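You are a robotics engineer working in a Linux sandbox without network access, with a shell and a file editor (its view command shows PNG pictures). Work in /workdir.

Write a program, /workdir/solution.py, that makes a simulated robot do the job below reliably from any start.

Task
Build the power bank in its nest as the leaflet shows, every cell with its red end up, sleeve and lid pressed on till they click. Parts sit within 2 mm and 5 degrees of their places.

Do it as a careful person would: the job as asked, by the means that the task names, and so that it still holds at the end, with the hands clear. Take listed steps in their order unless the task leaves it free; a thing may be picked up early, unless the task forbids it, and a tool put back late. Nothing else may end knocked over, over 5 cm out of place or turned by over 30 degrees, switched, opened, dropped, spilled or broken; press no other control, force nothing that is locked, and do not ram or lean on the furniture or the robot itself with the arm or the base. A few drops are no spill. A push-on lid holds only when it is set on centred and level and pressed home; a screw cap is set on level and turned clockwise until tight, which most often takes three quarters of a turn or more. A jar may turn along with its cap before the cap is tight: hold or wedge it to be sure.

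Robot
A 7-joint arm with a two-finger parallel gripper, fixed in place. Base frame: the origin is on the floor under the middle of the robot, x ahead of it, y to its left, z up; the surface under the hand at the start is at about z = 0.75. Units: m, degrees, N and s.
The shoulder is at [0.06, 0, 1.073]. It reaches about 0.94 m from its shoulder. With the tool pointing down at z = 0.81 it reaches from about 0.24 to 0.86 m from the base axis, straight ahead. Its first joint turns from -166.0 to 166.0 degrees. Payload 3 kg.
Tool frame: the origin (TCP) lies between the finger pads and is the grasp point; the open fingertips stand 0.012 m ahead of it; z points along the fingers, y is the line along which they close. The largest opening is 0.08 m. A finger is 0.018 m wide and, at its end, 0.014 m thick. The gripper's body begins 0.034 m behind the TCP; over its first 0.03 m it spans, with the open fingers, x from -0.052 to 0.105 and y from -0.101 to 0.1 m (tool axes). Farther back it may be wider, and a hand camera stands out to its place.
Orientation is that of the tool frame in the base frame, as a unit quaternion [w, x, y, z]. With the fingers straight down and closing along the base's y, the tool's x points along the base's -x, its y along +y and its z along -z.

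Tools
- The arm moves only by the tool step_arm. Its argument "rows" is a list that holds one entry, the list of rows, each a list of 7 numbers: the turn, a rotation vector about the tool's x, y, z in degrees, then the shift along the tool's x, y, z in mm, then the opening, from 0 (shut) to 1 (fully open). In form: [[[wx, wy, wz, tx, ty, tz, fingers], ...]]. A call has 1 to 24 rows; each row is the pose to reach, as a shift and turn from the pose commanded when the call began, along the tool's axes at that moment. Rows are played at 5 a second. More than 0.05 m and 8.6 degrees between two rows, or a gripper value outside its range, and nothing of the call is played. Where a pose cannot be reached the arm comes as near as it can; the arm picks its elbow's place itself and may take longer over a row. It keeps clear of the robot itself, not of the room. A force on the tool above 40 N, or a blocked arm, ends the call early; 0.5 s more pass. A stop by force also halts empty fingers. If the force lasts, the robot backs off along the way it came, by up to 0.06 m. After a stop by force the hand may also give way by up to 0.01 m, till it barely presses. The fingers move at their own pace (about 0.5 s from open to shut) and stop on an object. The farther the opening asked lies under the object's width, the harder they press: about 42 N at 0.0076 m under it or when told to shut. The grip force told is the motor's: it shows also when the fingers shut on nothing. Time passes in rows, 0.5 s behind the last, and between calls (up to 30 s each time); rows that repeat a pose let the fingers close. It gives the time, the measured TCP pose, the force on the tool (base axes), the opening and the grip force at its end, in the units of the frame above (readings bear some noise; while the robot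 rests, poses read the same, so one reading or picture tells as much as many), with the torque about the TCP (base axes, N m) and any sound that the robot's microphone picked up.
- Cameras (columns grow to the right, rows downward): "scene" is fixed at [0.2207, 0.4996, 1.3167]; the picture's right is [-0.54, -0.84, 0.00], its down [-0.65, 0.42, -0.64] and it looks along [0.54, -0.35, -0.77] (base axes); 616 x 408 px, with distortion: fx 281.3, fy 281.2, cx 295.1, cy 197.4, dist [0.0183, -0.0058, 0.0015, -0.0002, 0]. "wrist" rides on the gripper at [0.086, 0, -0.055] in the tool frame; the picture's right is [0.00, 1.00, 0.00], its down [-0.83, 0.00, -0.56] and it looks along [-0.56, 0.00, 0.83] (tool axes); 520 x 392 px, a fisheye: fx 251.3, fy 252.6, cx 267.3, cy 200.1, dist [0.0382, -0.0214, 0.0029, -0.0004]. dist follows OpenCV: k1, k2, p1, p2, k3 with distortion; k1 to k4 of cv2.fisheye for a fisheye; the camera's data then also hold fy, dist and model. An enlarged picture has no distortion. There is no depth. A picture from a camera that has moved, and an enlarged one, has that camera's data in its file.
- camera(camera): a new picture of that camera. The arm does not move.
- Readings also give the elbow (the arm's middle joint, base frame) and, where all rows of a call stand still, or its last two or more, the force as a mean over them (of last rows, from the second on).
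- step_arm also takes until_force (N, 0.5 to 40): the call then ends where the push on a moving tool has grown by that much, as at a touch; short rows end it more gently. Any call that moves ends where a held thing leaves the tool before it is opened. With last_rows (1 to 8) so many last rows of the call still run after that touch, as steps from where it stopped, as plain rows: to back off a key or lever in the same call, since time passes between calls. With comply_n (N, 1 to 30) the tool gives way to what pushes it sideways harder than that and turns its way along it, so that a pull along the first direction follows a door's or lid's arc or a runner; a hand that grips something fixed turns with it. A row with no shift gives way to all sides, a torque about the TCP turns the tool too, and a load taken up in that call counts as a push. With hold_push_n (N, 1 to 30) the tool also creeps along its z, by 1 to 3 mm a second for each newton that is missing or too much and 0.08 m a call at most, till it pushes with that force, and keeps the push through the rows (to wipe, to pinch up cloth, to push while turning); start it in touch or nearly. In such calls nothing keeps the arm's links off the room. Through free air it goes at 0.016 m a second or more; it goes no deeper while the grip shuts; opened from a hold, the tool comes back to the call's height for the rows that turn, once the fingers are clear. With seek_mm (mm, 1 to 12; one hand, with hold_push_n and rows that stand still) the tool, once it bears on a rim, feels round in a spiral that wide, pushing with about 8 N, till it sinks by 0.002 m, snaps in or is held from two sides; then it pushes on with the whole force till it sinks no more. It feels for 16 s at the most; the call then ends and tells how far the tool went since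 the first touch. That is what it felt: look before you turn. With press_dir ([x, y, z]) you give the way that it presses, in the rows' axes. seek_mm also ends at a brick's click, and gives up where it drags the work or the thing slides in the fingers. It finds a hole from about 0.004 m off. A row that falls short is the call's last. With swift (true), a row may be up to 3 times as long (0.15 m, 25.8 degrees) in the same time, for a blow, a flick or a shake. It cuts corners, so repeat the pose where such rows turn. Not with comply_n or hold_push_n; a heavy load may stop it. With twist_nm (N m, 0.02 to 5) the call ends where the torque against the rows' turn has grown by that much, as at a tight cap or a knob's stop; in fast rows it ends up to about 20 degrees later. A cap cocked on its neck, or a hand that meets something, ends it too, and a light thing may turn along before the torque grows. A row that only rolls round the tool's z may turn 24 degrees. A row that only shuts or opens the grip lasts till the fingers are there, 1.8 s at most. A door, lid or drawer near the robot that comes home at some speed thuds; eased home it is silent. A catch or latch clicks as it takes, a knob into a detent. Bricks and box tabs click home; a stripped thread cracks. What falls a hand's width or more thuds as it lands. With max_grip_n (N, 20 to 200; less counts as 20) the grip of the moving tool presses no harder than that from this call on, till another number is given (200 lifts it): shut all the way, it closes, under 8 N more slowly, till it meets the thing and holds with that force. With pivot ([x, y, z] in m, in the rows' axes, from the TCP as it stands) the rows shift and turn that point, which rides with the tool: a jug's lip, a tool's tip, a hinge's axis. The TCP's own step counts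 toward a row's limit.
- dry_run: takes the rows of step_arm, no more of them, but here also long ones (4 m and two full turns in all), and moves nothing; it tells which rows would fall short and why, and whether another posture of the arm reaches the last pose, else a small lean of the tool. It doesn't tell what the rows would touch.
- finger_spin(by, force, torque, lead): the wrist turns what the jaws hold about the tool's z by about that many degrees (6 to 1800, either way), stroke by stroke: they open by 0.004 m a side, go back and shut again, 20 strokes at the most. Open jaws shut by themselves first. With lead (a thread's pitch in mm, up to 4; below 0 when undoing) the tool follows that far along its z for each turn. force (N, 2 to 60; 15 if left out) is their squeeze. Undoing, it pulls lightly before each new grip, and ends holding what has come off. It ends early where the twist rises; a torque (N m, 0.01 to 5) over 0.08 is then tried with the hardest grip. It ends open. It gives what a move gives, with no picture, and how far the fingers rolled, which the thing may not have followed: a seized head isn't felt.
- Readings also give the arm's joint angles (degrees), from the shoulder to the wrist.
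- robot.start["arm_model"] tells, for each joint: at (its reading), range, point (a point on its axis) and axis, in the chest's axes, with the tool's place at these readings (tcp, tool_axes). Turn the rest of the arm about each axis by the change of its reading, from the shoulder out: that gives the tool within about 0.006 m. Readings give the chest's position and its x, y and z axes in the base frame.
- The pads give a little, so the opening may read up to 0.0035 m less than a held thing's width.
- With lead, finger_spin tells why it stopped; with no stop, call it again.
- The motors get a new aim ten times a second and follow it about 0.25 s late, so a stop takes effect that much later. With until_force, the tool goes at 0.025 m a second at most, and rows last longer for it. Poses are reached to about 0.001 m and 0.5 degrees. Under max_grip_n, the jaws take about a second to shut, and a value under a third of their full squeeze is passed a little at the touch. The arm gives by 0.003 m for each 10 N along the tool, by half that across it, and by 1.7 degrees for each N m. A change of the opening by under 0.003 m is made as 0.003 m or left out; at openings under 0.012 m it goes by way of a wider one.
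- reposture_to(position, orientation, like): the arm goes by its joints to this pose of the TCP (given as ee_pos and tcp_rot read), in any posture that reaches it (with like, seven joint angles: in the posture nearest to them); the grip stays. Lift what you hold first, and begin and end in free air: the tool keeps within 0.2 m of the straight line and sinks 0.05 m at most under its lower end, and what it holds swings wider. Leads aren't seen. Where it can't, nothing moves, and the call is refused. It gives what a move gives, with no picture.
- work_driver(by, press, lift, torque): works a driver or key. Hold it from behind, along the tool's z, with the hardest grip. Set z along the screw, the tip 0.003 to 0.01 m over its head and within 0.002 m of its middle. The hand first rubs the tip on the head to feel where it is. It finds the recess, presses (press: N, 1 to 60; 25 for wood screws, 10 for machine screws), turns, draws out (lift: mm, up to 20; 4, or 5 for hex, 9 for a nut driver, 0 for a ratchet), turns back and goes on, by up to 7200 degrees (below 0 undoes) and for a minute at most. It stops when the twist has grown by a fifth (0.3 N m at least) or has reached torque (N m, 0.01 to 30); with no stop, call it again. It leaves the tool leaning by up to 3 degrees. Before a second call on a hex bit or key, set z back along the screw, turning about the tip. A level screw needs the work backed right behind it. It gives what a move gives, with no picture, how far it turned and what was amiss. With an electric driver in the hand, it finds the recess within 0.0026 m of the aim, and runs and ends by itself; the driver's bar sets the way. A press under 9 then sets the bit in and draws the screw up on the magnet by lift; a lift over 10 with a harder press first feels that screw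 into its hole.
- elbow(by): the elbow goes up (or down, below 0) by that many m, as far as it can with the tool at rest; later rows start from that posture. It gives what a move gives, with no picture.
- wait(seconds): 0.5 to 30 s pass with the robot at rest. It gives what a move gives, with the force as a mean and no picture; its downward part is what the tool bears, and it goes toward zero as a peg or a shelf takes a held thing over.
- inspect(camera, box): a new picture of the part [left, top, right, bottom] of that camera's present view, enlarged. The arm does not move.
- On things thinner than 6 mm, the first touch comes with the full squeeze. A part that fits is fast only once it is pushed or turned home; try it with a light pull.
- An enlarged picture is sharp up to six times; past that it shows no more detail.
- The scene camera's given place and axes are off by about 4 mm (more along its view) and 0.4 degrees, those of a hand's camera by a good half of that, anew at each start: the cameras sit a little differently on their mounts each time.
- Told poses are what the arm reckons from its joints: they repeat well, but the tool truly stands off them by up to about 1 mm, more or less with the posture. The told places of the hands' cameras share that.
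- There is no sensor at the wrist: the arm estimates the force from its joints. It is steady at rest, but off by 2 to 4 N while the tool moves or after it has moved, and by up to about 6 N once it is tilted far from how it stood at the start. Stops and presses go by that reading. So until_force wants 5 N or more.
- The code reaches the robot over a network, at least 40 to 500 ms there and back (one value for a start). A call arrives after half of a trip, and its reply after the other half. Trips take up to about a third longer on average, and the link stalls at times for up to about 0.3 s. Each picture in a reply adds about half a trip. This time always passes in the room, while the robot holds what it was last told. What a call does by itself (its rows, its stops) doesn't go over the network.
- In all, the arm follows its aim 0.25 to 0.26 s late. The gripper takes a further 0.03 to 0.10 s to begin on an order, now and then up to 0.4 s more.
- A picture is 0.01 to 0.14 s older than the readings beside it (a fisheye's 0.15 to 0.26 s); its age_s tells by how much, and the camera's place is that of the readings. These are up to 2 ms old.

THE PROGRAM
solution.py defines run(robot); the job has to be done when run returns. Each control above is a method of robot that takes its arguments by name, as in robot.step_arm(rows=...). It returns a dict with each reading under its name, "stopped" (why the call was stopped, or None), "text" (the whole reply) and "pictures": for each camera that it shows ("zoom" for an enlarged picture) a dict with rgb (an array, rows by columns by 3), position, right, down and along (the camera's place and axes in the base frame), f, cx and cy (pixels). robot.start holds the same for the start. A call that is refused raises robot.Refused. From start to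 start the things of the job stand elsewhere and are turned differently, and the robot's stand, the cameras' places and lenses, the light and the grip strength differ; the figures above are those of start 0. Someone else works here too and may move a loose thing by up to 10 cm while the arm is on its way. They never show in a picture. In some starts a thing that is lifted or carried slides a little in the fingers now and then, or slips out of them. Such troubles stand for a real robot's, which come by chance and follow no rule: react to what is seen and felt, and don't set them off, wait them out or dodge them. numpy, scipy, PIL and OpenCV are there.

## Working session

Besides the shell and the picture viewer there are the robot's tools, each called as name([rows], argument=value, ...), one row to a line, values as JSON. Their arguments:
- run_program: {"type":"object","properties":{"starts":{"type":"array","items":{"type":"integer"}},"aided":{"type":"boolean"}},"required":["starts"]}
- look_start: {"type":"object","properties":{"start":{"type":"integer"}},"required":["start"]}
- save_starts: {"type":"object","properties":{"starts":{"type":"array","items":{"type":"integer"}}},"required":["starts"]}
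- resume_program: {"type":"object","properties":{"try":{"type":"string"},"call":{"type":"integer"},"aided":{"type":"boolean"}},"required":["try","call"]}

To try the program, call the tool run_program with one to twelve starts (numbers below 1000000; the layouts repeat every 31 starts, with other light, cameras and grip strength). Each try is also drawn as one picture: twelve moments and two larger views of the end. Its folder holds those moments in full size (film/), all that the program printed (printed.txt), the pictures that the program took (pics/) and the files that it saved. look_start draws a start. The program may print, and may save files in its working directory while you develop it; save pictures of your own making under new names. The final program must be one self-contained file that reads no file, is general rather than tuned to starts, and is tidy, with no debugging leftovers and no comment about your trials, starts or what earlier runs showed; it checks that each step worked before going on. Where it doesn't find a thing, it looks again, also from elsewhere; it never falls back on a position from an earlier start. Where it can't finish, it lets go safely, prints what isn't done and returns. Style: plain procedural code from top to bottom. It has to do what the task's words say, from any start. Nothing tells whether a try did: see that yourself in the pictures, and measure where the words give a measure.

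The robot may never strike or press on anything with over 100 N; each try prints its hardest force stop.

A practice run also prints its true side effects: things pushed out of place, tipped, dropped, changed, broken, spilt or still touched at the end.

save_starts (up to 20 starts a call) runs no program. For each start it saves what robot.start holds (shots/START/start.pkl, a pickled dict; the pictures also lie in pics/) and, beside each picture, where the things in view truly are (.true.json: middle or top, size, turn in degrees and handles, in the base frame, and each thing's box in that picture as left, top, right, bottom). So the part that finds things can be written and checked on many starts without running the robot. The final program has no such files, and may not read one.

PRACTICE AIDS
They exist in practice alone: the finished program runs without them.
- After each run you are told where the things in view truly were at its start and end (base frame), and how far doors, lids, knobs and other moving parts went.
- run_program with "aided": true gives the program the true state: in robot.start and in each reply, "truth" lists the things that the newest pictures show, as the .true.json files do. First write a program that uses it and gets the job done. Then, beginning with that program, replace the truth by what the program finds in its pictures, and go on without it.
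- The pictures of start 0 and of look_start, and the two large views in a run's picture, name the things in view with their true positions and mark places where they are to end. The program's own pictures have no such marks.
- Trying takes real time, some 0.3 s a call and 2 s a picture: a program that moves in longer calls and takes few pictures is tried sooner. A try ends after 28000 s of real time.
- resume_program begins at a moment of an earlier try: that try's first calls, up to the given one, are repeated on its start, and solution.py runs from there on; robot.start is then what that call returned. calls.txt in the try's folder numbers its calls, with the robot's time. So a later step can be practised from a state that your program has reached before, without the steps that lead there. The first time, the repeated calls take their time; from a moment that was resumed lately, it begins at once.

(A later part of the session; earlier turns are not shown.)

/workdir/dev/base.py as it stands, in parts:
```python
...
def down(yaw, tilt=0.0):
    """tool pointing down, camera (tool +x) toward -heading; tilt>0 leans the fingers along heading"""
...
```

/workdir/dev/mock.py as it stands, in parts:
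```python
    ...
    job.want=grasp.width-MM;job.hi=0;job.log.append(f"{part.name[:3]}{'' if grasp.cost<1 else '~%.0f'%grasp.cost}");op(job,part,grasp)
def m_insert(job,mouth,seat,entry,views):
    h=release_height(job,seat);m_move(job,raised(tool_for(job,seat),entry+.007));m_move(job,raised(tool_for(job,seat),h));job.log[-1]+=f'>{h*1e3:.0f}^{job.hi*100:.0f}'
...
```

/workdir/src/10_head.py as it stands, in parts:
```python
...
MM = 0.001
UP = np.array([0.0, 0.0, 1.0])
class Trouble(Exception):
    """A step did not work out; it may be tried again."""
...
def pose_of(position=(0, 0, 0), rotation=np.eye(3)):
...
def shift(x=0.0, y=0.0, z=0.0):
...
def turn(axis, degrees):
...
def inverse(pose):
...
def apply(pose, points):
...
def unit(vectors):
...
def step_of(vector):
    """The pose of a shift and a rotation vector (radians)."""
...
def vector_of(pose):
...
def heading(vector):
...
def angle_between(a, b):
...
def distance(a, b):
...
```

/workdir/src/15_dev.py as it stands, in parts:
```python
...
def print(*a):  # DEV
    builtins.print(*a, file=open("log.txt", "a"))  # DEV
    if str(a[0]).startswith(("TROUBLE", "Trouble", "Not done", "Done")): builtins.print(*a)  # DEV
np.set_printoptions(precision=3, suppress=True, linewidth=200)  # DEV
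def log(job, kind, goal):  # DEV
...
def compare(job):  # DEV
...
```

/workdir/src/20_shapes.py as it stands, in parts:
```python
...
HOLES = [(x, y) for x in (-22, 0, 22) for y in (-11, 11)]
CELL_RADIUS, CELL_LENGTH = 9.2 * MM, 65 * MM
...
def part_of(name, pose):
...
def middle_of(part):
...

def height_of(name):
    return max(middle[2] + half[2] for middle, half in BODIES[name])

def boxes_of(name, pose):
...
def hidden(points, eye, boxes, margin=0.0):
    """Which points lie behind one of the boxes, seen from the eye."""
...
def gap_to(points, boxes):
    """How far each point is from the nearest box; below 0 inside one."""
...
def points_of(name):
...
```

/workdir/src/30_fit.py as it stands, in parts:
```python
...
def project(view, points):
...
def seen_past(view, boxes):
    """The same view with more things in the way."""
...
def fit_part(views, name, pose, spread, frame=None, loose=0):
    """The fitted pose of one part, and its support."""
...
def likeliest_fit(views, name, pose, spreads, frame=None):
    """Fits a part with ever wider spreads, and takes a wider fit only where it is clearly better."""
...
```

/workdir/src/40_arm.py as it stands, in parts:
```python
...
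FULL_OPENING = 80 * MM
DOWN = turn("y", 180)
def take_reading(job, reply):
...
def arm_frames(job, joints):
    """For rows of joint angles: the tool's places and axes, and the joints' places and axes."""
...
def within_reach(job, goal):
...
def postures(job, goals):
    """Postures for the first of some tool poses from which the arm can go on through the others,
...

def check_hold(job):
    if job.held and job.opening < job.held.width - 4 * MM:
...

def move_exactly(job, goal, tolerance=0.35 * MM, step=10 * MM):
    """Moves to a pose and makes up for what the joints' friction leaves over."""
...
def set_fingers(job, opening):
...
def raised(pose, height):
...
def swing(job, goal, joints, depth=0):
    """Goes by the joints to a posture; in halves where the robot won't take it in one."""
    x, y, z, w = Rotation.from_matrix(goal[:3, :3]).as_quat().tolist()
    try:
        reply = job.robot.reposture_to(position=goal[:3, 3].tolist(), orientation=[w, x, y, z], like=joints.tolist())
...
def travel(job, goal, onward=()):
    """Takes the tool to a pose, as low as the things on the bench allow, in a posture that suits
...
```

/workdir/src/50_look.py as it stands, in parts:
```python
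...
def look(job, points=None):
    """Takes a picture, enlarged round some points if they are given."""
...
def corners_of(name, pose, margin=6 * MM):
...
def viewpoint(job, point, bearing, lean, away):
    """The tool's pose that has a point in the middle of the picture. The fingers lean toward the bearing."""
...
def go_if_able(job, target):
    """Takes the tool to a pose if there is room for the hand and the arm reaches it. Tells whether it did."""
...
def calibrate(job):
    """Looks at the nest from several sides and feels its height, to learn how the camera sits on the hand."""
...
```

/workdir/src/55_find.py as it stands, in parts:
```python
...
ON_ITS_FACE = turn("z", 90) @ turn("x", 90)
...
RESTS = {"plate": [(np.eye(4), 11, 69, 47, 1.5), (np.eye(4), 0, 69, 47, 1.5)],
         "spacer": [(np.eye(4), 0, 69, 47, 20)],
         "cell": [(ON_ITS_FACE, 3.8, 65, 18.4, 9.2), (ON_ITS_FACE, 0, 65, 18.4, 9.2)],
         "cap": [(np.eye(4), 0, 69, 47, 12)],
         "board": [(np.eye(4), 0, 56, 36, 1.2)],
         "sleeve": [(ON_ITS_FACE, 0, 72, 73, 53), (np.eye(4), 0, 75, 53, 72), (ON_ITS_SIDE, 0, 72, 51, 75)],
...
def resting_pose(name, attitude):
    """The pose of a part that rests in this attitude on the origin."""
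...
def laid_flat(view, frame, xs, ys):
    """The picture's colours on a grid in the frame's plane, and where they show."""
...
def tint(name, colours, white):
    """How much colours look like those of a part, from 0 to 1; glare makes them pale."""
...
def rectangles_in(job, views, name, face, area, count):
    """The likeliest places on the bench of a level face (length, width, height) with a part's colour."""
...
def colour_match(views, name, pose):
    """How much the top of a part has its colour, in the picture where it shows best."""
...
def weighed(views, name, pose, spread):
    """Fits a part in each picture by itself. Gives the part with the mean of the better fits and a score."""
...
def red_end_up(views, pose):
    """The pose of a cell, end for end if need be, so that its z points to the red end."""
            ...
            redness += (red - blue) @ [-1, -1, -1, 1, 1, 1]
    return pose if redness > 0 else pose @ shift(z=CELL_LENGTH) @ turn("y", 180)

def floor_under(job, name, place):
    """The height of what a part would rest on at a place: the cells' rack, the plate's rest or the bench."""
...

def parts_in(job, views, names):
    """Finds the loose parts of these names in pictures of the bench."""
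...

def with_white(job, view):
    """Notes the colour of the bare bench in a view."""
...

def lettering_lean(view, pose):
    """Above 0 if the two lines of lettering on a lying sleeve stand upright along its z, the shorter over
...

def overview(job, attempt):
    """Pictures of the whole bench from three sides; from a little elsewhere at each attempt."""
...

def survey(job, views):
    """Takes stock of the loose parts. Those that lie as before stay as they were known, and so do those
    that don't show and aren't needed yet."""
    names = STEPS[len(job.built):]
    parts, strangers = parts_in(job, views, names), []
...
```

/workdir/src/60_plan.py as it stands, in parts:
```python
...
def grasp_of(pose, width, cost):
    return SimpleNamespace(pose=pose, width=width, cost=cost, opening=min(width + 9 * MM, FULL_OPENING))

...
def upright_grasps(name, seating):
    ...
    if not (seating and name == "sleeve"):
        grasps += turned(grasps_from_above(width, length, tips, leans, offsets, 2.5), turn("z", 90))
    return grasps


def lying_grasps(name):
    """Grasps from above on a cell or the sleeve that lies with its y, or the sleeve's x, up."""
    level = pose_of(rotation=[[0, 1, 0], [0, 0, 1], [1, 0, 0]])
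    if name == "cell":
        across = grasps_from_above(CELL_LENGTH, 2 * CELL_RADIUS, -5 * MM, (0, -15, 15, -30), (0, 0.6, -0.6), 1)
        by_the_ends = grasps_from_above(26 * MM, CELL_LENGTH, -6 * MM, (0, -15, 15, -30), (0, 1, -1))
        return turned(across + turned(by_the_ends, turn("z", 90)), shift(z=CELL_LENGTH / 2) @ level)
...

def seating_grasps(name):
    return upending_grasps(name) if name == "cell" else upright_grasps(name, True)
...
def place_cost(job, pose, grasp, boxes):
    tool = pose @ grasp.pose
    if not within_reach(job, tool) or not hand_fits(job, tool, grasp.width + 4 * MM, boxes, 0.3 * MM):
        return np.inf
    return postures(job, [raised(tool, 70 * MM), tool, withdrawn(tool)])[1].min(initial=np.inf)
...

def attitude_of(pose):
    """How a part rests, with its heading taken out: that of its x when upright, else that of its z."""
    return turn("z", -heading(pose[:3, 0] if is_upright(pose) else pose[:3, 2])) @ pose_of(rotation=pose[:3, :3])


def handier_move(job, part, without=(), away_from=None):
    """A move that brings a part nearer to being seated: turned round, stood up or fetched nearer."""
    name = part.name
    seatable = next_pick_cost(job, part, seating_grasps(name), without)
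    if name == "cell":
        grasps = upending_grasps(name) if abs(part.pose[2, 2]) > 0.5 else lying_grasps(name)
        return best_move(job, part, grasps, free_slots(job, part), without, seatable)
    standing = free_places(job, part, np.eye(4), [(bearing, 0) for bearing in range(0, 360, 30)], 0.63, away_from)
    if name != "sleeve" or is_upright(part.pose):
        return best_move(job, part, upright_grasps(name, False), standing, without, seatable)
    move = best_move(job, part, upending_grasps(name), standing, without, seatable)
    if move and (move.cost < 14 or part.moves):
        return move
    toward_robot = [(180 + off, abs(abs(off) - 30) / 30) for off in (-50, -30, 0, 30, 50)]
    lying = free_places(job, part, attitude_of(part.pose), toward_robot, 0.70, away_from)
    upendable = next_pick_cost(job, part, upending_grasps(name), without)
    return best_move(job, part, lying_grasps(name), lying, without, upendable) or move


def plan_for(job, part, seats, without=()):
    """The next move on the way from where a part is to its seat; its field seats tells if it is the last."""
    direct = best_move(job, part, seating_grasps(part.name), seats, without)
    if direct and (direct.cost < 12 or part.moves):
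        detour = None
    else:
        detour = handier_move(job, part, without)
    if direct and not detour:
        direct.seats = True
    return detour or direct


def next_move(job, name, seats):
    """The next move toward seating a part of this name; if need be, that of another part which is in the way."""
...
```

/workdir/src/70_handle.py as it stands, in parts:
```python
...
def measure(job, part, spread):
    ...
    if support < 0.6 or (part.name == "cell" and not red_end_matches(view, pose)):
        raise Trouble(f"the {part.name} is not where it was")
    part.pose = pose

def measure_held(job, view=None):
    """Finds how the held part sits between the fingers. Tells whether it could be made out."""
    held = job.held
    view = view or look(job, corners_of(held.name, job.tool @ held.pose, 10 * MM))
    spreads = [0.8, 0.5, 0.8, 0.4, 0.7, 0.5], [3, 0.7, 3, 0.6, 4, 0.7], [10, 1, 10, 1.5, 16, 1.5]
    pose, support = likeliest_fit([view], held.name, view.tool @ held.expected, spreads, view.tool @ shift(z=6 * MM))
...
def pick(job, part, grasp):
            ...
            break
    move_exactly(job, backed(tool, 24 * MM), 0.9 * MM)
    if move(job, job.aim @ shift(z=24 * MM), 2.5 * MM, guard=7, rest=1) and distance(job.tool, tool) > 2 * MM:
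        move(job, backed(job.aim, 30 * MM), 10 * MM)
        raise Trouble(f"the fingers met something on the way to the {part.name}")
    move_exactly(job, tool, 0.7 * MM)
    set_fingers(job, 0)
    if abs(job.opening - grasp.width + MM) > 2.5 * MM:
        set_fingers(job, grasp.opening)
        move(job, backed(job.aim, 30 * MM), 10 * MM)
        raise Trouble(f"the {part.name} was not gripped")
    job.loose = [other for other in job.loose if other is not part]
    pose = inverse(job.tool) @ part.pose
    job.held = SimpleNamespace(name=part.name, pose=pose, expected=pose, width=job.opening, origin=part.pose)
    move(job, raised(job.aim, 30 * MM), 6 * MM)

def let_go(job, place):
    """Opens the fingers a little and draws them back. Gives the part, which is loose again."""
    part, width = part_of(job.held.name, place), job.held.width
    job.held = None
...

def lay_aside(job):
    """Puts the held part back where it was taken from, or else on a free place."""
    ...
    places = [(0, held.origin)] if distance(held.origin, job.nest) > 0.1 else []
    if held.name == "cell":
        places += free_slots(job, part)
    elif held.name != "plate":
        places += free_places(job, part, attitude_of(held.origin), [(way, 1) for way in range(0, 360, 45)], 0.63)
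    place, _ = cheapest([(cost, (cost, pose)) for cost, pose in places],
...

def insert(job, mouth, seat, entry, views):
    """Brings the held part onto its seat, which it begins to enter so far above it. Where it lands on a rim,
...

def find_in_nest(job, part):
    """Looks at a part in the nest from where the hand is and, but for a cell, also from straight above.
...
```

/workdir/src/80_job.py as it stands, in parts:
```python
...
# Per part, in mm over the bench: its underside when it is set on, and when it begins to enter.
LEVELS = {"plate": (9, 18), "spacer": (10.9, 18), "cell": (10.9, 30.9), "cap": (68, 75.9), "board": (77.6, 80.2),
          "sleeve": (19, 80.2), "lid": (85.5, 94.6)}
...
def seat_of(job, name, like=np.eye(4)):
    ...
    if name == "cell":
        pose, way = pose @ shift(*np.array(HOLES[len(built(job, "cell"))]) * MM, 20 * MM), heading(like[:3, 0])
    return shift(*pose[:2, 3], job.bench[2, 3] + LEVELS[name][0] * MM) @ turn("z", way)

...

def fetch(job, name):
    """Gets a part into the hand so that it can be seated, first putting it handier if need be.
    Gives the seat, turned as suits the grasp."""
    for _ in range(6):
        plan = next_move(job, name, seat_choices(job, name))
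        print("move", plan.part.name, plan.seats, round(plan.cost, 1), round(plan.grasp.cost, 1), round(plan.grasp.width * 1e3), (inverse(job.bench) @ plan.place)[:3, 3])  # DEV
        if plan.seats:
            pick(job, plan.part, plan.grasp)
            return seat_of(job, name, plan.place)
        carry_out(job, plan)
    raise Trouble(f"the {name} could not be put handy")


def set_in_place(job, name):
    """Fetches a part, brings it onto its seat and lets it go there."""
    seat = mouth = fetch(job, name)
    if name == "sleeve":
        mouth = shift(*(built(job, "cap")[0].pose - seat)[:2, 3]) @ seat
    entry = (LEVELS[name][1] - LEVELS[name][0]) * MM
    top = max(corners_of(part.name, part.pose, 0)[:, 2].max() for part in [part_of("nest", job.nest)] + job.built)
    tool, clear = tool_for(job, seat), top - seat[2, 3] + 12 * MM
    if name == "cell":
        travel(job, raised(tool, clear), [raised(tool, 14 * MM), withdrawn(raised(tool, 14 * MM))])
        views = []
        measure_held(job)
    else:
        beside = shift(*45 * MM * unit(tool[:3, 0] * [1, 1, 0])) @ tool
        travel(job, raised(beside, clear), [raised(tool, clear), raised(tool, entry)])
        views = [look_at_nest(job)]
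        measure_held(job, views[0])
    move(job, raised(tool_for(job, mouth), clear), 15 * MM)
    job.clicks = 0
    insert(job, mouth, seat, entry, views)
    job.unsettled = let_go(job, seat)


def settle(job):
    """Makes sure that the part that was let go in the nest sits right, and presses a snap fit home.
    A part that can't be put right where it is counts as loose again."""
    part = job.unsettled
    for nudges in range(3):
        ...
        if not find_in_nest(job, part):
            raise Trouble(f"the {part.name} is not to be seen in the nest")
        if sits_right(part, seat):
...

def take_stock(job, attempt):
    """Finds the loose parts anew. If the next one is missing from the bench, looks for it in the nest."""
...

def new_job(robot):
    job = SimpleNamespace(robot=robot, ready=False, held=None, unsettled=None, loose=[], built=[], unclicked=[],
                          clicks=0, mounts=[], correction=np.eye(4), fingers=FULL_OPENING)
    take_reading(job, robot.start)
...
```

View /workdir/pics/a.png

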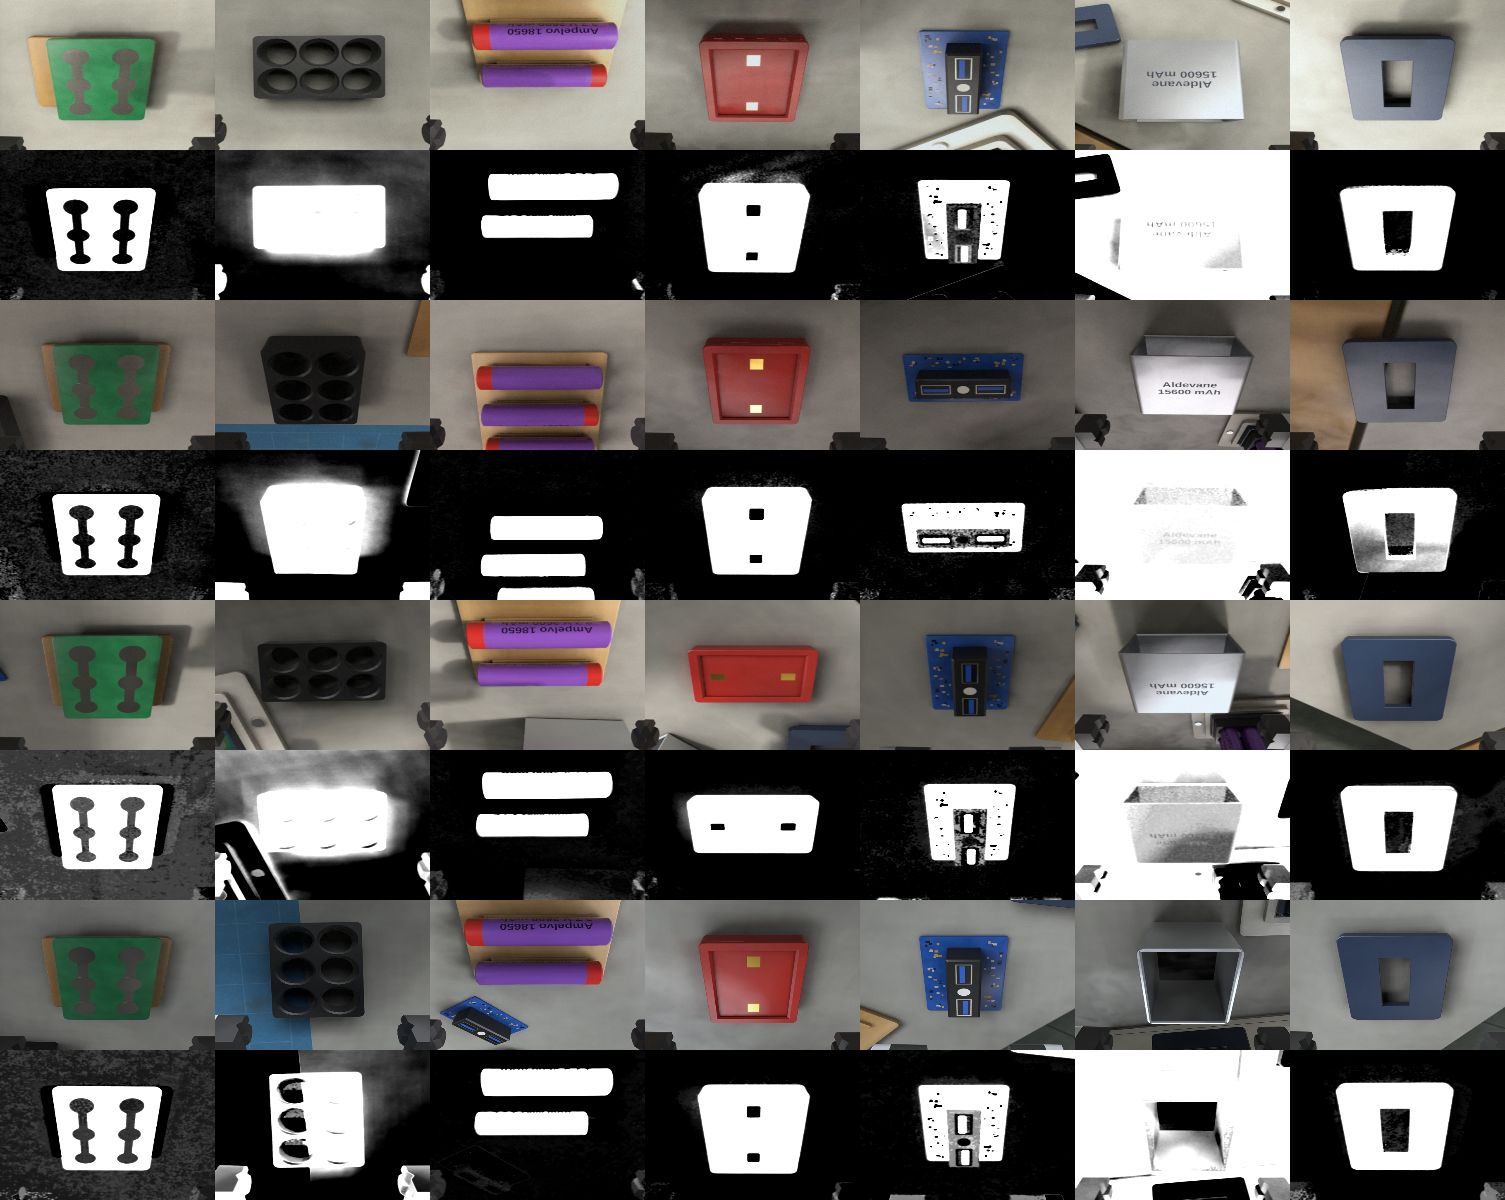

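```bash
cd /workdir && cp -r src /workdir/dev/src_ctx3 && python3 - <<'EOF'
import re
def sub(f,a,b,count=1):
    s=open(f).read();assert a in s,(f,a[:60]);open(f,'w').write(s.replace(a,b,count))
def cut(f,start,end,new):
    s=open(f).read();i=s.index(start);j=s.index(end,i) if end else len(s);open(f,'w').write(s[:i]+new+s[j:])

# ---- shapes
f='src/20_shapes.py'
sub(f,'''def height_of(name):''','''def end_for_end(name, pose):
    """The pose of a part that fills the same place upside down."""
    return pose @ shift(z=height_of(name)) @ turn("y", 180)


def canonical(name, pose):
    """A cell looks the same however it is rolled; its y is taken to point as far up as it can."""
    return pose @ turn("z", heading(pose[2, :2]) - 90) if name == "cell" else pose


def height_of(name):''')

# ---- arm
f='src/40_arm.py'
cut(f,'def check_hold(job):','def move_exactly','''def lose(job, part):
    """Notes that a part is no longer known to be where it was."""
    job.loose = [other for other in job.loose if other is not part]
    job.last_seen[part.name] = part


def check_hold(job):
    if job.held and job.opening < job.held.width - 4 * MM:
        name = job.held.name
        lose(job, part_of(name, job.tool @ job.held.pose))
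        job.held = None
        raise Trouble(f"the {name} slipped out of the fingers")


def move(job, goal, step=40 * MM, guard=None, rest=0, may_stop=False, push=None):
    """Moves the tool straight to a pose, by at most step a row. With a guard (N) the move ends at a touch;
    with a push (N) the tool keeps bearing on what is ahead of it.
    Tells whether it was stopped by a touch; any other stop is trouble, unless it may stop."""
    options = {"until_force": guard} if guard else {"hold_push_n": push} if push else {}
    goal = stress_move(job, goal, step, guard)  # DEV
    while True:
        way = vector_of(inverse(job.aim) @ goal)
        count = int(max(1, np.ceil(np.linalg.norm(way[:3]) / step), np.ceil(np.degrees(np.linalg.norm(way[3:])) / 6)))
        played = min(count, 24 - rest)
        rows = [[*np.degrees(way[3:]) * k / count, *way[:3] / MM * k / count, job.fingers / FULL_OPENING]
                for k in range(1, played + 1)]
        rows += rows[-1:] * (rest if played == count else 0)
        take_reading(job, job.robot.step_arm(rows=[np.array(rows).tolist()], **options))
        stopped = job.reply["stopped"]
        job.aim = job.tool if stopped or push else job.aim @ step_of(way * played / count)
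        log(job, "move", goal)  # DEV
        check_hold(job)
        if stopped and (may_stop or (guard and "force" in stopped)):
            return True
        if stopped and (job.held or "left the tool" not in stopped):
            raise Trouble(f"the arm was stopped: {stopped}")
        if played == count and not stopped:
            return False


''')
sub(f,'''    x, y, z, w = Rotation.from_matrix(goal[:3, :3]).as_quat().tolist()
    try:''','''    stress_swing(job, goal, joints)  # DEV
    x, y, z, w = Rotation.from_matrix(goal[:3, :3]).as_quat().tolist()
    try:''')

# ---- find
f='src/55_find.py'
sub(f,'''    return pose if redness > 0 else pose @ shift(z=CELL_LENGTH) @ turn("y", 180)''','''    return pose if redness > 0 else end_for_end("cell", pose)''')
cut(f,'def parts_in(job, views, names):','def with_white','''def candidates_in(job, views, name, count):
    """Places where pictures of the bench seem to show a part lying level, each with a score."""
    candidates = []
    for attitude, base, length, width, height in RESTS[name]:
        face = np.array([length, width, base + height]) * MM
        for place in rectangles_in(job, views, name, face, ((-0.22, 0.19), (-0.39, 0.44)), count + 2):
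            for way in (0, 90) if abs(length - width) < 5 else (0,):
                pose = place @ turn("z", way) @ shift(z=base * MM) @ resting_pose(name, attitude)
                if abs(floor_under(job, name, place) - base * MM) < MM:
                    candidates.append(weighed(views, name, pose, [3.5, 3.5, 0, 0, 0, 4]))
    return candidates


def place_is_taken(job, part):
    core = (apply(part.pose, points_of(part.name)) - middle_of(part)) * 0.6 + middle_of(part)
    return gap_to(core, loose_boxes(job)).min() < 0


def missing(job):
    """The names of the parts that are still to be built in and whose places aren't known."""
    names = STEPS[len(job.built):]
    for part in job.loose:
        names.remove(part.name)
    return names


def survey(job, views):
    """Finds the parts that lie about on the bench."""
    job.loose = []
    candidates = [part for name in set(STEPS) for part in candidates_in(job, views, name, STEPS.count(name))]
    for part in sorted(candidates, key=lambda part: -part.score):
        if part.name in missing(job) and part.score > 0.45 and not place_is_taken(job, part):
            if part.name == "cell":
                part.pose = red_end_up(views, part.pose)
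            job.loose.append(part)
    print("survey", [(p.name, round(p.score, 2)) for p in job.loose]); compare(job)  # DEV


''')
cut(f,'def lettering_lean','def overview','')
cut(f,'\n\ndef survey(job, views):\n    """Takes stock',None,'\n\n')
open('src/57_search.py','w').write('''# ---------------------------------------------------------------- searching for a part in any attitude

LOOKALIKES = {"cap": "cell", "board": "lid", "lid": "board"}


def colour_map(job, view, name):
    """How much each pixel speaks for a part being there, or against it. Known parts may hide it,
    and those of its own colour tell nothing."""
    likeness = tint(name, cv2.GaussianBlur(view.image, (0, 0), 2), view.white) - 0.4
    for part in job.built + job.loose:
        outline = cv2.convexHull(project(view, corners_of(part.name, part.pose, MM)).astype(np.int32))
        covered = cv2.fillConvexPoly(np.zeros(likeness.shape, np.uint8), outline, 1) > 0
        likeness[covered] = likeness[covered].clip(-0.1, 0 if part.name in (name, LOOKALIKES.get(name)) else 1)
    return cv2.GaussianBlur(likeness, (0, 0), 6)


def patches_of(half):
    """The middles of patches that cover a box, and their normals, as long as the patches are large."""
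    counts = np.maximum(1, np.round(half / (4.5 * MM))).astype(int)
    middles, normals = [], []
    for axis in range(3):
        lines = [((np.arange(count) + 0.5) / count * 2 - 1) * size for count, size in zip(counts, half)]
        lines[axis] = np.array([-1, 1]) * half[axis]
        middles.append(np.stack(np.meshgrid(*lines), -1).reshape(-1, 3))
        normals.append(np.tile(np.eye(3)[axis] * np.prod(np.delete(half / counts, axis)), (len(middles[-1]), 1)))
    return np.concatenate(middles), np.concatenate(normals)


def poses_by_colour(job, views, name, point):
    """Draws random poses round a point toward those whose outline covers most of the part's colour.
    Gives the best few that differ."""
    points = points_of(name)[points_of(name)[:, 2] < (2 * MM if name == "board" else 1)]
    middle, half = (points.max(0) + points.min(0)) / 2, np.ptp(points, axis=0) / 2
    patches, normals = patches_of(half)
    maps = [colour_map(job, view, name) for view in views]

    def scores_of(places, turns):
        axes = turns.as_matrix().transpose(0, 2, 1)
        spots, total = patches @ axes + places[:, None], 0
        for view, likeness in zip(views, maps):
            pixels = project(view, spots).astype(np.float32)
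            facing = np.abs(np.sum(normals @ axes * unit(view.pose[:3, 3] - places)[:, None], -1))
            total = total + np.sum(facing * cv2.remap(likeness, pixels[..., 0], pixels[..., 1], cv2.INTER_LINEAR), 1)
        return total - 0.2 * np.maximum(0, job.bench[2, 3] - spots[..., 2].min(1))

    random = np.random.default_rng(0)
    places = random.uniform([*point[:2] - 0.06, job.bench[2, 3]], [*point[:2] + 0.06, point[2] + 0.04], (4000, 3))
    turns = Rotation.from_quat(random.normal(size=(4000, 4)))
    scores = scores_of(places, turns)
    for count, stride in ((400, 1), (200, 0.5), (100, 0.25), (60, 0.1)):
        best = np.argsort(-scores)[:count]
        places, turns, scores = places[best], turns[best], scores[best]
        for _ in range(25):
            tried_places = places + random.normal(0, 6 * MM * stride, (count, 3))
            tried_turns = Rotation.from_rotvec(random.normal(0, 0.3 * stride, (count, 3))) * turns
            tried = scores_of(tried_places, tried_turns)
            better = tried > scores
            places[better], turns[better], scores[better] = tried_places[better], tried_turns[better], tried[better]
    poses = []
    for i in np.argsort(-scores):
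        pose = pose_of(places[i], turns[i].as_matrix())
        if scores[i] > 0 and all(gap_to(apply(pose, patches), [(other, half)]).max() > 4 * MM for other in poses):
            poses.append(pose)
    return [way @ shift(*-middle) for pose in poses[:3] for way in (pose, pose @ turn("y", 180))]


def lettering_lean(view, pose):
    """Above 0 if the two lines of lettering on the sleeve stand upright along its z, the shorter over
    the longer; below 0 if they stand on their heads; 0 if they can't be read."""
    toward = unit(apply(inverse(pose), view.pose[:3, 3]))[1]
    face = pose @ shift(0, np.sign(toward) * 26.5 * MM, 36 * MM) @ turn("x", 90)
    colours, shown = laid_flat(view, face, np.arange(-31, 31, 0.25) * MM, np.arange(-16, 16, 0.25) * MM)
    grey = cv2.GaussianBlur(colours.mean(-1), (0, 0), 1)
    ink = 1 - grey / ndimage.grey_closing(grey + 1e-3, 15)
    ink = ink > max(0.04, 0.35 * np.percentile(ink, 98))
    lower, upper = (np.nonzero(half)[1] for half in np.split(ink, 2))
    stray = ink[:16].sum() + ink[-16:].sum()
    if abs(toward) < 0.3 or not shown.all() or min(len(lower), len(upper)) < 400 or stray > 0.1 * ink.sum():
        return 0
    longer = np.ptp(np.percentile(lower, [2, 98])) / np.ptp(np.percentile(upper, [2, 98])) - 1
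    print("lettering", round(longer, 2), len(lower), len(upper))  # DEV
    return longer if 0.07 < abs(longer) < 0.35 else 0


def close_views(job, point, attempt):
    """Enlarged pictures of the surroundings of a point, from up to three sides that nothing hides it from."""
    around = point + np.array([[x, y, z] for x in (-1, 1) for y in (-1, 1) for z in (-0.4, 0.4)]) * 0.06
    boxes = [box for part in job.built for box in boxes_of(part.name, part.pose)]
    boxes = boxes if gap_to(point[None], boxes)[0] > 5 * MM else []
    views, used = [], []
    for side in np.array([20, 135, -100, 80, -45, 180, 50, -15, 110, -135]) + (0, 25, -25)[attempt % 3]:
        tool = viewpoint(job, point, heading(point - job.shoulder) + side, 0, 0.21)
        fresh = len(views) < 3 and all(abs((side - other + 180) % 360 - 180) > 50 for other in used)
        if fresh and not hidden(point[None], (tool @ job.mount)[:3, 3], boxes)[0] and go_if_able(job, tool):
            view = with_white(job, look(job, around))
            views.append(seen_past(view, in_the_way(job, view) + boxes_of("nest", job.nest)))
            used.append(side)
    return views


def best_explanation(job, views, name, point, guesses):
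    """The part in the pose that the pictures bear out best, if there is one that could be true."""
    solid = obstacles(job, job.built)
    best, best_score = None, 0.55
    for guess in guesses + ([] if name == "sleeve" else poses_by_colour(job, views, name, point)):
        pose, _ = likeliest_fit(views, name, guess, ([2.5, 2.5, 2.5, 3, 3, 3], [7, 7, 7, 11, 11, 8]))
        pose, support = fit_part(views, name, pose, [1.5, 1.5, 1.5, 2, 2, 2], loose=2)
        points = apply(pose, points_of(name))
        rests = gap_to(points, solid).min() > -3 * MM and gap_to(points, obstacles(job)).min() < 4 * MM
        score = support * min(1, 0.45 + colour_match(views, name, pose))
        score -= 0.1 * (name not in ("cell", "sleeve") and pose[2, 2] < 0)
        print(f"   guess {middle_of(part_of(name, pose))} z {pose[:3, 2]} s {support:.2f} {score:.2f} {rests}")  # DEV
        if rests and score > best_score:
            best, best_score = pose, score
    if best is None:
        return None
    if name == "cell":
        best = red_end_up(views, best)
    if name == "sleeve" and (sum(lettering_lean(view, best) for view in views) or best[2, 2] + 0.7) < 0:
        best = end_for_end(name, best)
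    return part_of(name, canonical(name, best))


def search(job, views, name, attempt):
    """Looks closely at the places where a missing part may be: where pictures of the bench seem to show it,
    under where it was last seen, and in its seat. Gives it, or None."""
    leads = [part for part in candidates_in(job, views, name, missing(job).count(name) + sum(
        part.name == name for part in job.loose)) if part.score > 0.25 and not place_is_taken(job, part)]
    last = job.last_seen.get(name)
    if last:
        for lead in leads:
            lead.score -= np.linalg.norm((middle_of(lead) - middle_of(last))[:2])
        leads.append(part_of(name, dropped(job, last)))
        leads[-1].score = 0.5
    if name == STEPS[len(job.built)]:
        leads.append(part_of(name, seat_of(job, name, last.pose if last else np.eye(4))))
        leads[-1].score = 0.4
    print("leads", name, [(middle_of(p).round(3).tolist(), round(p.score, 2)) for p in leads])  # DEV
    for _ in range(4):
        if not leads:
            break
        point = middle_of(max(leads, key=lambda lead: lead.score))
        near = [lead.pose for lead in leads if np.linalg.norm(middle_of(lead) - point) < 0.05]
        leads = [lead for lead in leads if np.linalg.norm(middle_of(lead) - point) > 0.03]
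        close = close_views(job, point, attempt)
        keep_study(job, name, point, near, len(close))  # DEV
        part = best_explanation(job, close, name, point, near) if close else None
        if part:
            return part
    return None


def dropped(job, part):
    """The pose in which a part would first touch something if it fell straight down."""
    points, boxes, fall = apply(part.pose, points_of(part.name)), obstacles(job), 0.0
    while gap_to(points - fall * UP, boxes).min() > 2 * MM and fall < 0.5:
        fall += 2 * MM
    return raised(part.pose, -fall)


''')

# ---- plan
f='src/60_plan.py'
sub(f,'''    return SimpleNamespace(pose=pose, width=width, cost=cost, opening=min(width + 9 * MM, FULL_OPENING))''',
'''    return SimpleNamespace(pose=pose, width=width, cost=cost, opening=min(width + 9 * MM, FULL_OPENING), feels=False)''')
sub(f,'''        grasps += turned(grasps_from_above(width, length, tips, leans, offsets, 2.5), turn("z", 90))
    return grasps
''','''        grasps += turned(grasps_from_above(width, length, tips, leans, offsets, 2.5), turn("z", 90))
    if name == "plate":
        for grasp in grasps_from_above(length, width, 1.5 * MM, (0,), (0, 0.5, -0.5), 6):
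            grasp.feels = True
            grasps.append(grasp)
    return grasps
''')
sub(f,'''        across = grasps_from_above(CELL_LENGTH, 2 * CELL_RADIUS, -5 * MM, (0, -15, 15, -30), (0, 0.6, -0.6), 1)
''','''        across = [grasp for depth, cost in ((5, 1), (2.5, 5)) for grasp in grasps_from_above(
            CELL_LENGTH, 2 * CELL_RADIUS, -depth * MM, (0, -15, 15, -30, 30, -45), (0, 0.6, -0.6, 1.1, -1.1), cost)]
''')
sub(f,'''def seating_grasps(name):''','''def bottom_end_grasps(name):
    return turned(upending_grasps(name), end_for_end(name, np.eye(4)))


def seating_grasps(name):''')
sub(f,'''    if not within_reach(job, tool) or not hand_fits(job, tool, grasp.width + 4 * MM, boxes, 0.3 * MM):
        return np.inf''','''    if tool[2, 2] > -0.5 or abs(tool[2, 1]) > 0.3 or not within_reach(job, tool):
        return np.inf
    if not hand_fits(job, tool, grasp.width + 4 * MM, boxes, 0.3 * MM):
        return np.inf''')
cut(f,'def attitude_of(pose):','def plan_for','''def attitude_of(pose):
    """How a part would rest on the bench, with its heading taken out: that of its x when it stands,
    else that of its z."""
    most = np.abs(pose[2, :3]).argmax()
    upward = pose[:3, most] * np.sign(pose[2, most])
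    righting = np.radians(angle_between(upward, UP)) * unit(np.cross(upward, UP))
    level = step_of(np.r_[0, 0, 0, righting]) @ pose_of(rotation=pose[:3, :3])
    return turn("z", -heading(level[:3, 0 if most == 2 else 2])) @ level


def handier_move(job, part, without=(), away_from=None):
    """A move that brings a part nearer to being seated: turned round, stood up or fetched nearer."""
    name = part.name
    seatable = next_pick_cost(job, part, seating_grasps(name), without)
    toward_robot = [(180 + off, abs(abs(off) - 30) / 30) for off in (-50, -30, 0, 30, 50)]
    if name == "cell":
        grasps = lying_grasps(name) + (upending_grasps(name) + bottom_end_grasps(name)) * (abs(part.pose[2, 2]) > 0.2)
        on_the_bench = free_places(job, part, ON_ITS_FACE, toward_robot, 0.62, away_from)
        return (best_move(job, part, grasps, free_slots(job, part), without, seatable)
                or best_move(job, part, grasps, on_the_bench, without, seatable))
    standing = free_places(job, part, np.eye(4), [(bearing, 0) for bearing in range(0, 360, 30)], 0.63, away_from)
    if name != "sleeve" or is_upright(part.pose):
        return best_move(job, part, upright_grasps(name, False), standing, without, seatable)
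    move = best_move(job, part, upending_grasps(name), standing, without, seatable)
    if move and (move.cost < 14 or part.moves):
        return move
    upendable = next_pick_cost(job, part, upending_grasps(name), without)
    if part.pose[2, 2] < -0.7:
        lying = free_places(job, part, ON_ITS_FACE, toward_robot + [(way, 3) for way in (0, 60, -60)], 0.70, away_from)
        lying += [(cost, end_for_end(name, pose @ shift(z=height_of(name)) @ turn("x", 180))) for cost, pose in lying]
        return best_move(job, part, bottom_end_grasps(name), lying, without)
    lying = free_places(job, part, attitude_of(part.pose), toward_robot, 0.70, away_from)
    return best_move(job, part, lying_grasps(name), lying, without, upendable) or move


''')
cut(f,'def next_move(job, name, seats):',None,'''def next_move(job, part, seats):
    """The next move toward seating a part; if need be, that of another part which is in the way."""
    if part.name == "cell" and abs(part.pose[2, 2]) > 0.8:
        poses = [part.pose @ turn("z", roll) for roll in range(0, 360, 30)]
    else:
        poses = [part.pose]
    for part.pose in poses:
        move = plan_for(job, part, seats)
        if move:
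            return move
    part.pose = poses[0]
    for other in sorted(job.loose, key=lambda other: np.linalg.norm(middle_of(other) - middle_of(part))):
        near = np.linalg.norm(middle_of(other) - middle_of(part)) < 0.17
        if other is not part and near and plan_for(job, part, seats, [other]):
            move = handier_move(job, other, away_from=part)
            if move:
                return move
    return None


def drag_for(job, part):
    """A way to draw a part with the shut fingertips to where it has more room: the tool's poses at
    the start and at the end."""
    boxes, points = obstacles(job, [part]), apply(part.pose, points_of(part.name))
    ways = [turn("z", bearing)[:3, 0] * 45 * MM for bearing in range(0, 360, 30)]
    rooms = [np.mean([np.minimum(gap_to(points + share * way, boxes[1:]), 0.03).mean() for share in (0.3, 0.6, 1)])
             for way in ways]
    for way in (ways[i] for i in np.argsort(rooms)[::-1][:5]):
        for share in (0, 0.25, 0.5):
            spot = middle_of(part) + share * way
            under = np.linalg.norm((points - spot)[:, :2], axis=1) < 0.015
            spot[2] = points[under, 2].max(initial=middle_of(part)[2]) + 12 * MM
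            for lean, bearing in ((lean, bearing) for lean in (0, -20, -35) for bearing in range(0, 360, 20)):
                start = shift(*spot) @ turn("z", heading(spot - job.shoulder) + bearing) @ turn("y", lean) @ DOWN
                tools = [raised(start, 40 * MM), start, shift(*way) @ start]
                if all(hand_fits(job, tool, 0, boxes) for tool in tools) and len(postures(job, tools)[0]):
                    return tools[1:]
    return None


''')

# ---- handle
f='src/70_handle.py'
sub(f,'''        raise Trouble(f"the {part.name} is not where it was")''','''        lose(job, part)
        raise Trouble(f"the {part.name} is not where it was")''')
sub(f,'''    view = view or look(job, corners_of(held.name, job.tool @ held.pose, 10 * MM))
''','''    view = look(job, corners_of(held.name, job.tool @ held.pose, 10 * MM))
    view.boxes += [box for part in job.built + job.loose for box in boxes_of(part.name, part.pose)]
''')
sub(f,'def measure_held(job, view=None):','def measure_held(job):')
cut(f,'''    move_exactly(job, backed(tool, 24 * MM), 0.9 * MM)''','''    pose = inverse(job.tool) @ part.pose''','''    move_exactly(job, backed(tool, 24 * MM), 0.9 * MM)
    lose(job, part)
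    if move(job, job.aim @ shift(z=24 * MM), 2.5 * MM, guard=7, rest=1) and distance(job.tool, tool) > 2 * MM:
        move(job, backed(job.aim, 30 * MM), 10 * MM)
        raise Trouble(f"the fingers met something on the way to the {part.name}")
    move_exactly(job, tool, 0.7 * MM)
    if grasp.feels:
        move(job, raised(job.aim, -5 * MM), 0.6 * MM, guard=5)
    set_fingers(job, 0)
    if abs(job.opening - grasp.width + MM) > 2.5 * MM:
        set_fingers(job, grasp.opening)
        move(job, backed(job.aim, 30 * MM), 10 * MM)
        raise Trouble(f"the {part.name} was not gripped")
''')
sub(f,'''    part, width = part_of(job.held.name, place), job.held.width''','''    part, width = part_of(job.held.name, canonical(job.held.name, place)), job.held.width''')
sub(f,'''def lay_aside(job):''','''def drag(job, part):
    """Draws a part that can't be taken where it lies into the open."""
    tools = drag_for(job, part)
    if tools is None:
        return
    start, end = tools
    set_fingers(job, 0)
    travel(job, raised(start, 40 * MM), tools)
    move(job, raised(start, 8 * MM), 8 * MM, guard=7)
    touched = move(job, raised(start, -12 * MM), 1.5 * MM, guard=5)
    move(job, shift(*(end - start)[:3, 3]) @ job.aim, 3 * MM, may_stop=True, push=7 if touched else None)
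    move(job, raised(job.aim, 40 * MM), 10 * MM)
    part.pose = shift(*(end - start)[:3, 3]) @ part.pose


def lay_aside(job):''')
sub(f,'''    if held.name == "cell":
        places += free_slots(job, part)
    elif held.name != "plate":
''','''    if held.name == "cell":
        places += free_slots(job, part)
    else:
''')
cut(f,'def insert(job','def find_in_nest','''def insert(job, mouth, seat, entry, clear):
    """Brings the held part from a clear height over its seat down onto it; it begins to enter at the entry's
    height. Where it lands on a rim, it is lifted, measured anew and tried a little to the side."""
    error = None
    for dx, dy in ((0, 0), (0, 0), (1, 0), (-1, 0), (0, 1), (0, -1), (1, 1), (-1, -1), (1, -1), (-1, 1)):
        if not measure_held(job):
            raise Trouble(f"the {job.held.name} can't be made out in the hand")
        move(job, raised(tool_for(job, mouth), clear), 8 * MM)
        if not move(job, raised(tool_for(job, mouth), entry + 7 * MM), 5 * MM, guard=9):
            if error is None or dx == dy == 0:
                error = arm_error(job, [look_at_nest(job)])
            aside = shift(1.3 * MM * dx, 1.3 * MM * dy)
            if lower(job, error @ mouth @ aside, error @ seat @ aside, entry):
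                return
        move(job, raised(tool_for(job, mouth), clear), 8 * MM)
    raise Trouble(f"the {job.held.name} does not go in")


''')

# ---- job
f='src/80_job.py'
sub(f,'(77.6, 80.2)','(78.1, 80.2)')
sub(f,'''        pose, way = pose @ shift(*np.array(HOLES[len(built(job, "cell"))]) * MM, 20 * MM), heading(like[:3, 0])
''','''        holes = [pose @ shift(x * MM, y * MM) for x, y in HOLES]
        free = [hole for hole in holes if all(distance(hole, cell.pose) > 10 * MM for cell in built(job, "cell"))]
        under = [hole for hole in free if np.linalg.norm((hole - like)[:2, 3]) < 11 * MM]
        pose, way = (under + free)[0], heading(like[:3, 0])
''')
cut(f,'def fetch(job, name):','def settle','''def fetch(job, name):
    """Gets a part into the hand so that it can be seated, first putting it handier if need be.
    Gives the seat, turned as suits the grasp."""
    for _ in range(6):
        parts = [part for part in job.loose if part.name == name]
        if not parts:
            raise Trouble(f"no {name} is to be seen")
        part = min(parts, key=lambda part: (-part.moves, apply(inverse(job.bench), middle_of(part))[1]))
        plan = next_move(job, part, seat_choices(job, name))
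        if not plan:
            drag(job, part)
            lose(job, part)
            raise Trouble(f"the {name} could not be taken where it lay")
        print("move", plan.part.name, plan.seats, round(plan.cost, 1), round(plan.grasp.cost, 1), round(plan.grasp.width * 1e3), (inverse(job.bench) @ plan.place)[:3, 3])  # DEV
        if plan.seats:
            pick(job, plan.part, plan.grasp)
            return seat_of(job, name, plan.place)
        carry_out(job, plan)
    raise Trouble(f"the {name} could not be put handy")


def set_in_place(job, name):
    """Fetches a part, brings it onto its seat and lets it go there."""
    seat = mouth = fetch(job, name)
    if name == "sleeve":
        mouth = shift(*(built(job, "cap")[0].pose - seat)[:2, 3]) @ seat
    entry = (LEVELS[name][1] - LEVELS[name][0]) * MM
    top = max(corners_of(part.name, part.pose, 0)[:, 2].max() for part in [part_of("nest", job.nest)] + job.built)
    tool, clear = tool_for(job, mouth), top - seat[2, 3] + 12 * MM
    onward = [raised(tool, clear), raised(tool, min(entry, 14 * MM) if name == "cell" else entry)]
    upright = raised(shift(*0.7 * (job.aim - tool)[:2, 3]) @ tool, 20 * MM)
    if name == "cell" and hand_fits(job, upright, 0, obstacles(job), 0.07) and len(postures(job, [upright, *onward])[0]):
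        travel(job, upright, onward)
    travel(job, onward[0], [onward[1], withdrawn(onward[1])])
    job.clicks = 0
    insert(job, mouth, seat, entry, clear)
    job.unsettled = let_go(job, seat)


''')
sub(f,'''            raise Trouble(f"the {part.name} is not to be seen in the nest")''','''            lose(job, part)
            raise Trouble(f"the {part.name} is not to be seen in the nest")''')
cut(f,'def take_stock','def new_job','''def find_missing(job, views, attempt):
    """Searches for the parts whose places aren't known. One that lies on its seat is left to be settled there."""
    for name in missing(job):
        part = search(job, views, name, attempt)
        if part:
            part.moves = int(name == "cell")
            job.loose.append(part)
            print("found", name, middle_of(part), part.pose[:3, 2]); compare(job)  # DEV
            if name == STEPS[len(job.built)] and is_upright(part.pose):
                if distance(part.pose, seat_of(job, name, part.pose)) < 20 * MM:
                    job.unsettled = part


def take_stock(job, attempt):
    """Checks that the loose parts still lie where they did, and searches for those that don't."""
    views = overview(job, attempt)
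    for part in job.loose:
        if weighed(views, part.name, part.pose, [3, 3, 1, 0, 0, 3]).score < 0.45:
            print("gone", part.name)  # DEV
            lose(job, part)
    find_missing(job, views, attempt)


def prepare(job):
    """Finds the nest and the parts, and learns how the camera sits on the hand. Which way round the sleeve
    lies shows only from near by."""
    views = find_nest(job)
    survey(job, views)
    calibrate(job)
    job.ready = True
    for sleeve in [part for part in job.loose if part.name == "sleeve"]:
        lose(job, sleeve)
    find_missing(job, views, 0)


''')
sub(f,'''                          clicks=0, mounts=[],''','''                          last_seen={}, clicks=0, mounts=[],''')

open('src/15_dev.py','a').write('''STRESS = 0  # DEV
def stress_now(job, chance):  # DEV
    if not hasattr(job, "rng"): job.rng, job.slips = np.random.default_rng(int(abs(job.nest[0, 3]) * 1e7) % 100000), {}  # DEV
    if not STRESS or not job.held or getattr(job, "stressing", 0) or job.slips.get(job.held.name, 0) >= (4 if job.held.name == "cell" else 1) or job.rng.random() > chance * STRESS: return False  # DEV
    job.slips[job.held.name] = job.slips.get(job.held.name, 0) + 1; job.stressing = 1; return True  # DEV
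def stress_drop(job):  # DEV
    p = inverse(job.bench) @ job.tool @ job.held.pose; print("TROUBLE (stress)", job.held.name, (p[:3, 3] * 1e3).round(), "z", p[:3, 2].round(1), job.reply["clock"]); job.stressing = 0  # DEV
    held, job.held = job.held, None; set_fingers(job, held.width + 10 * MM); move(job, raised(job.aim, 0.05), 20 * MM); lose(job, part_of(held.name, job.bench @ p)); set_fingers(job, 0)  # DEV
    raise Trouble(f"the {held.name} slipped out of the fingers (emulated)")  # DEV
def stress_move(job, goal, step, guard):  # DEV
    if job.held and distance(job.aim, goal) > 0.004 and stress_now(job, 0.04):  # DEV
        try: move(job, job.aim @ step_of(vector_of(inverse(job.aim) @ goal) * job.rng.random()), step, guard)  # DEV
        finally: job.stressing = 0  # DEV
        stress_drop(job)  # DEV
    return goal  # DEV
def stress_swing(job, goal, joints):  # DEV
    if job.held and stress_now(job, 0.3):  # DEV
        q = job.joints + (joints - job.joints) * job.rng.random() ** 0.6; tcp, rotation, _, _ = arm_frames(job, q[None])  # DEV
        try: swing(job, pose_of(tcp[0], Rotation.from_matrix(rotation[0]).as_matrix()), q)  # DEV
        finally: job.stressing = 0  # DEV
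        stress_drop(job)  # DEV
def keep_study(job, name, point, near, count):  # DEV
    pickle.dump(dict(name=name, point=point, near=near, views=list(range(job.count - count + 1, job.count + 1))), open(f"s{job.count:03d}.pkl", "wb"))  # DEV
''')
EOF
sed -i 's/def m_insert(job,mouth,seat,entry,views)/def m_insert(job,mouth,seat,entry,clear)/' dev/mock.py
sed -i 's/if str(a\[0\]).startswith(("TROUBLE", "Trouble", "Not done", "Done"))/if str(a[0]).startswith(("TROUBLE", "Not done", "Done")) or (str(a[0]).startswith("Trouble") and "emulated" not in a[0])/' src/15_dev.py
dev/build.sh && cd dev && (python3 mock.py 1 7 > m1.txt 2>&1 & python3 mock.py 5 28 > m2.txt 2>&1; wait; cat m1.txt m2.txt)
```

```text
2023 solution.py
Traceback (most recent call last):
  File "/workdir/dev/mock.py", line 50, in <module>
    for n in STEPS: build_next(job)
                    ~~~~~~~~~~^^^^^
  File "/workdir/src/80_job.py", line 183, in build_next
    set_in_place(job, STEPS[count])
    ~~~~~~~~~~~~^^^^^^^^^^^^^^^^^^^
  File "/workdir/src/80_job.py", line 72, in set_in_place
    seat = mouth = fetch(job, name)
                   ~~~~~^^^^^^^^^^^
  File "/workdir/src/80_job.py", line 57, in fetch
    plan = next_move(job, part, seat_choices(job, name))
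  File "/workdir/src/60_plan.py", line 277, in next_move
    move = plan_for(job, part, seats)
  File "/workdir/src/60_plan.py", line 264, in plan_for
    detour = handier_move(job, part, without)
  File "/workdir/src/60_plan.py", line 239, in handier_move
    grasps = lying_grasps(name) + (upending_grasps(name) + bottom_end_grasps(name)) * (abs(part.pose[2, 2]) > 0.2)
                                  ~~~~~~~~~~~~~~~~~~~~~~~~~~~~~~~~~~~~~~~~~~~~~~~~~~^~~~~~~~~~~~~~~~~~~~~~~~~~~~~~
TypeError: can't multiply sequence by non-int of type 'numpy.bool'
Traceback (most recent call last):
  File "/workdir/dev/mock.py", line 50, in <module>
    for n in STEPS: build_next(job)
                    ~~~~~~~~~~^^^^^
  File "/workdir/src/80_job.py", line 183, in build_next
    set_in_place(job, STEPS[count])
    ~~~~~~~~~~~~^^^^^^^^^^^^^^^^^^^
  File "/workdir/src/80_job.py", line 72, in set_in_place
    seat = mouth = fetch(job, name)
                   ~~~~~^^^^^^^^^^^
  File "/workdir/src/80_job.py", line 57, in fetch
    plan = next_move(job, part, seat_choices(job, name))
  File "/workdir/src/60_plan.py", line 277, in next_move
    move = plan_for(job, part, seats)
  File "/workdir/src/60_plan.py", line 264, in plan_for
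    detour = handier_move(job, part, without)
  File "/workdir/src/60_plan.py", line 239, in handier_move
    grasps = lying_grasps(name) + (upending_grasps(name) + bottom_end_grasps(name)) * (abs(part.pose[2, 2]) > 0.2)
                                  ~~~~~~~~~~~~~~~~~~~~~~~~~~~~~~~~~~~~~~~~~~~~~~~~~~^~~~~~~~~~~~~~~~~~~~~~~~~~~~~~
TypeError: can't multiply sequence by non-int of type 'numpy.bool'
```

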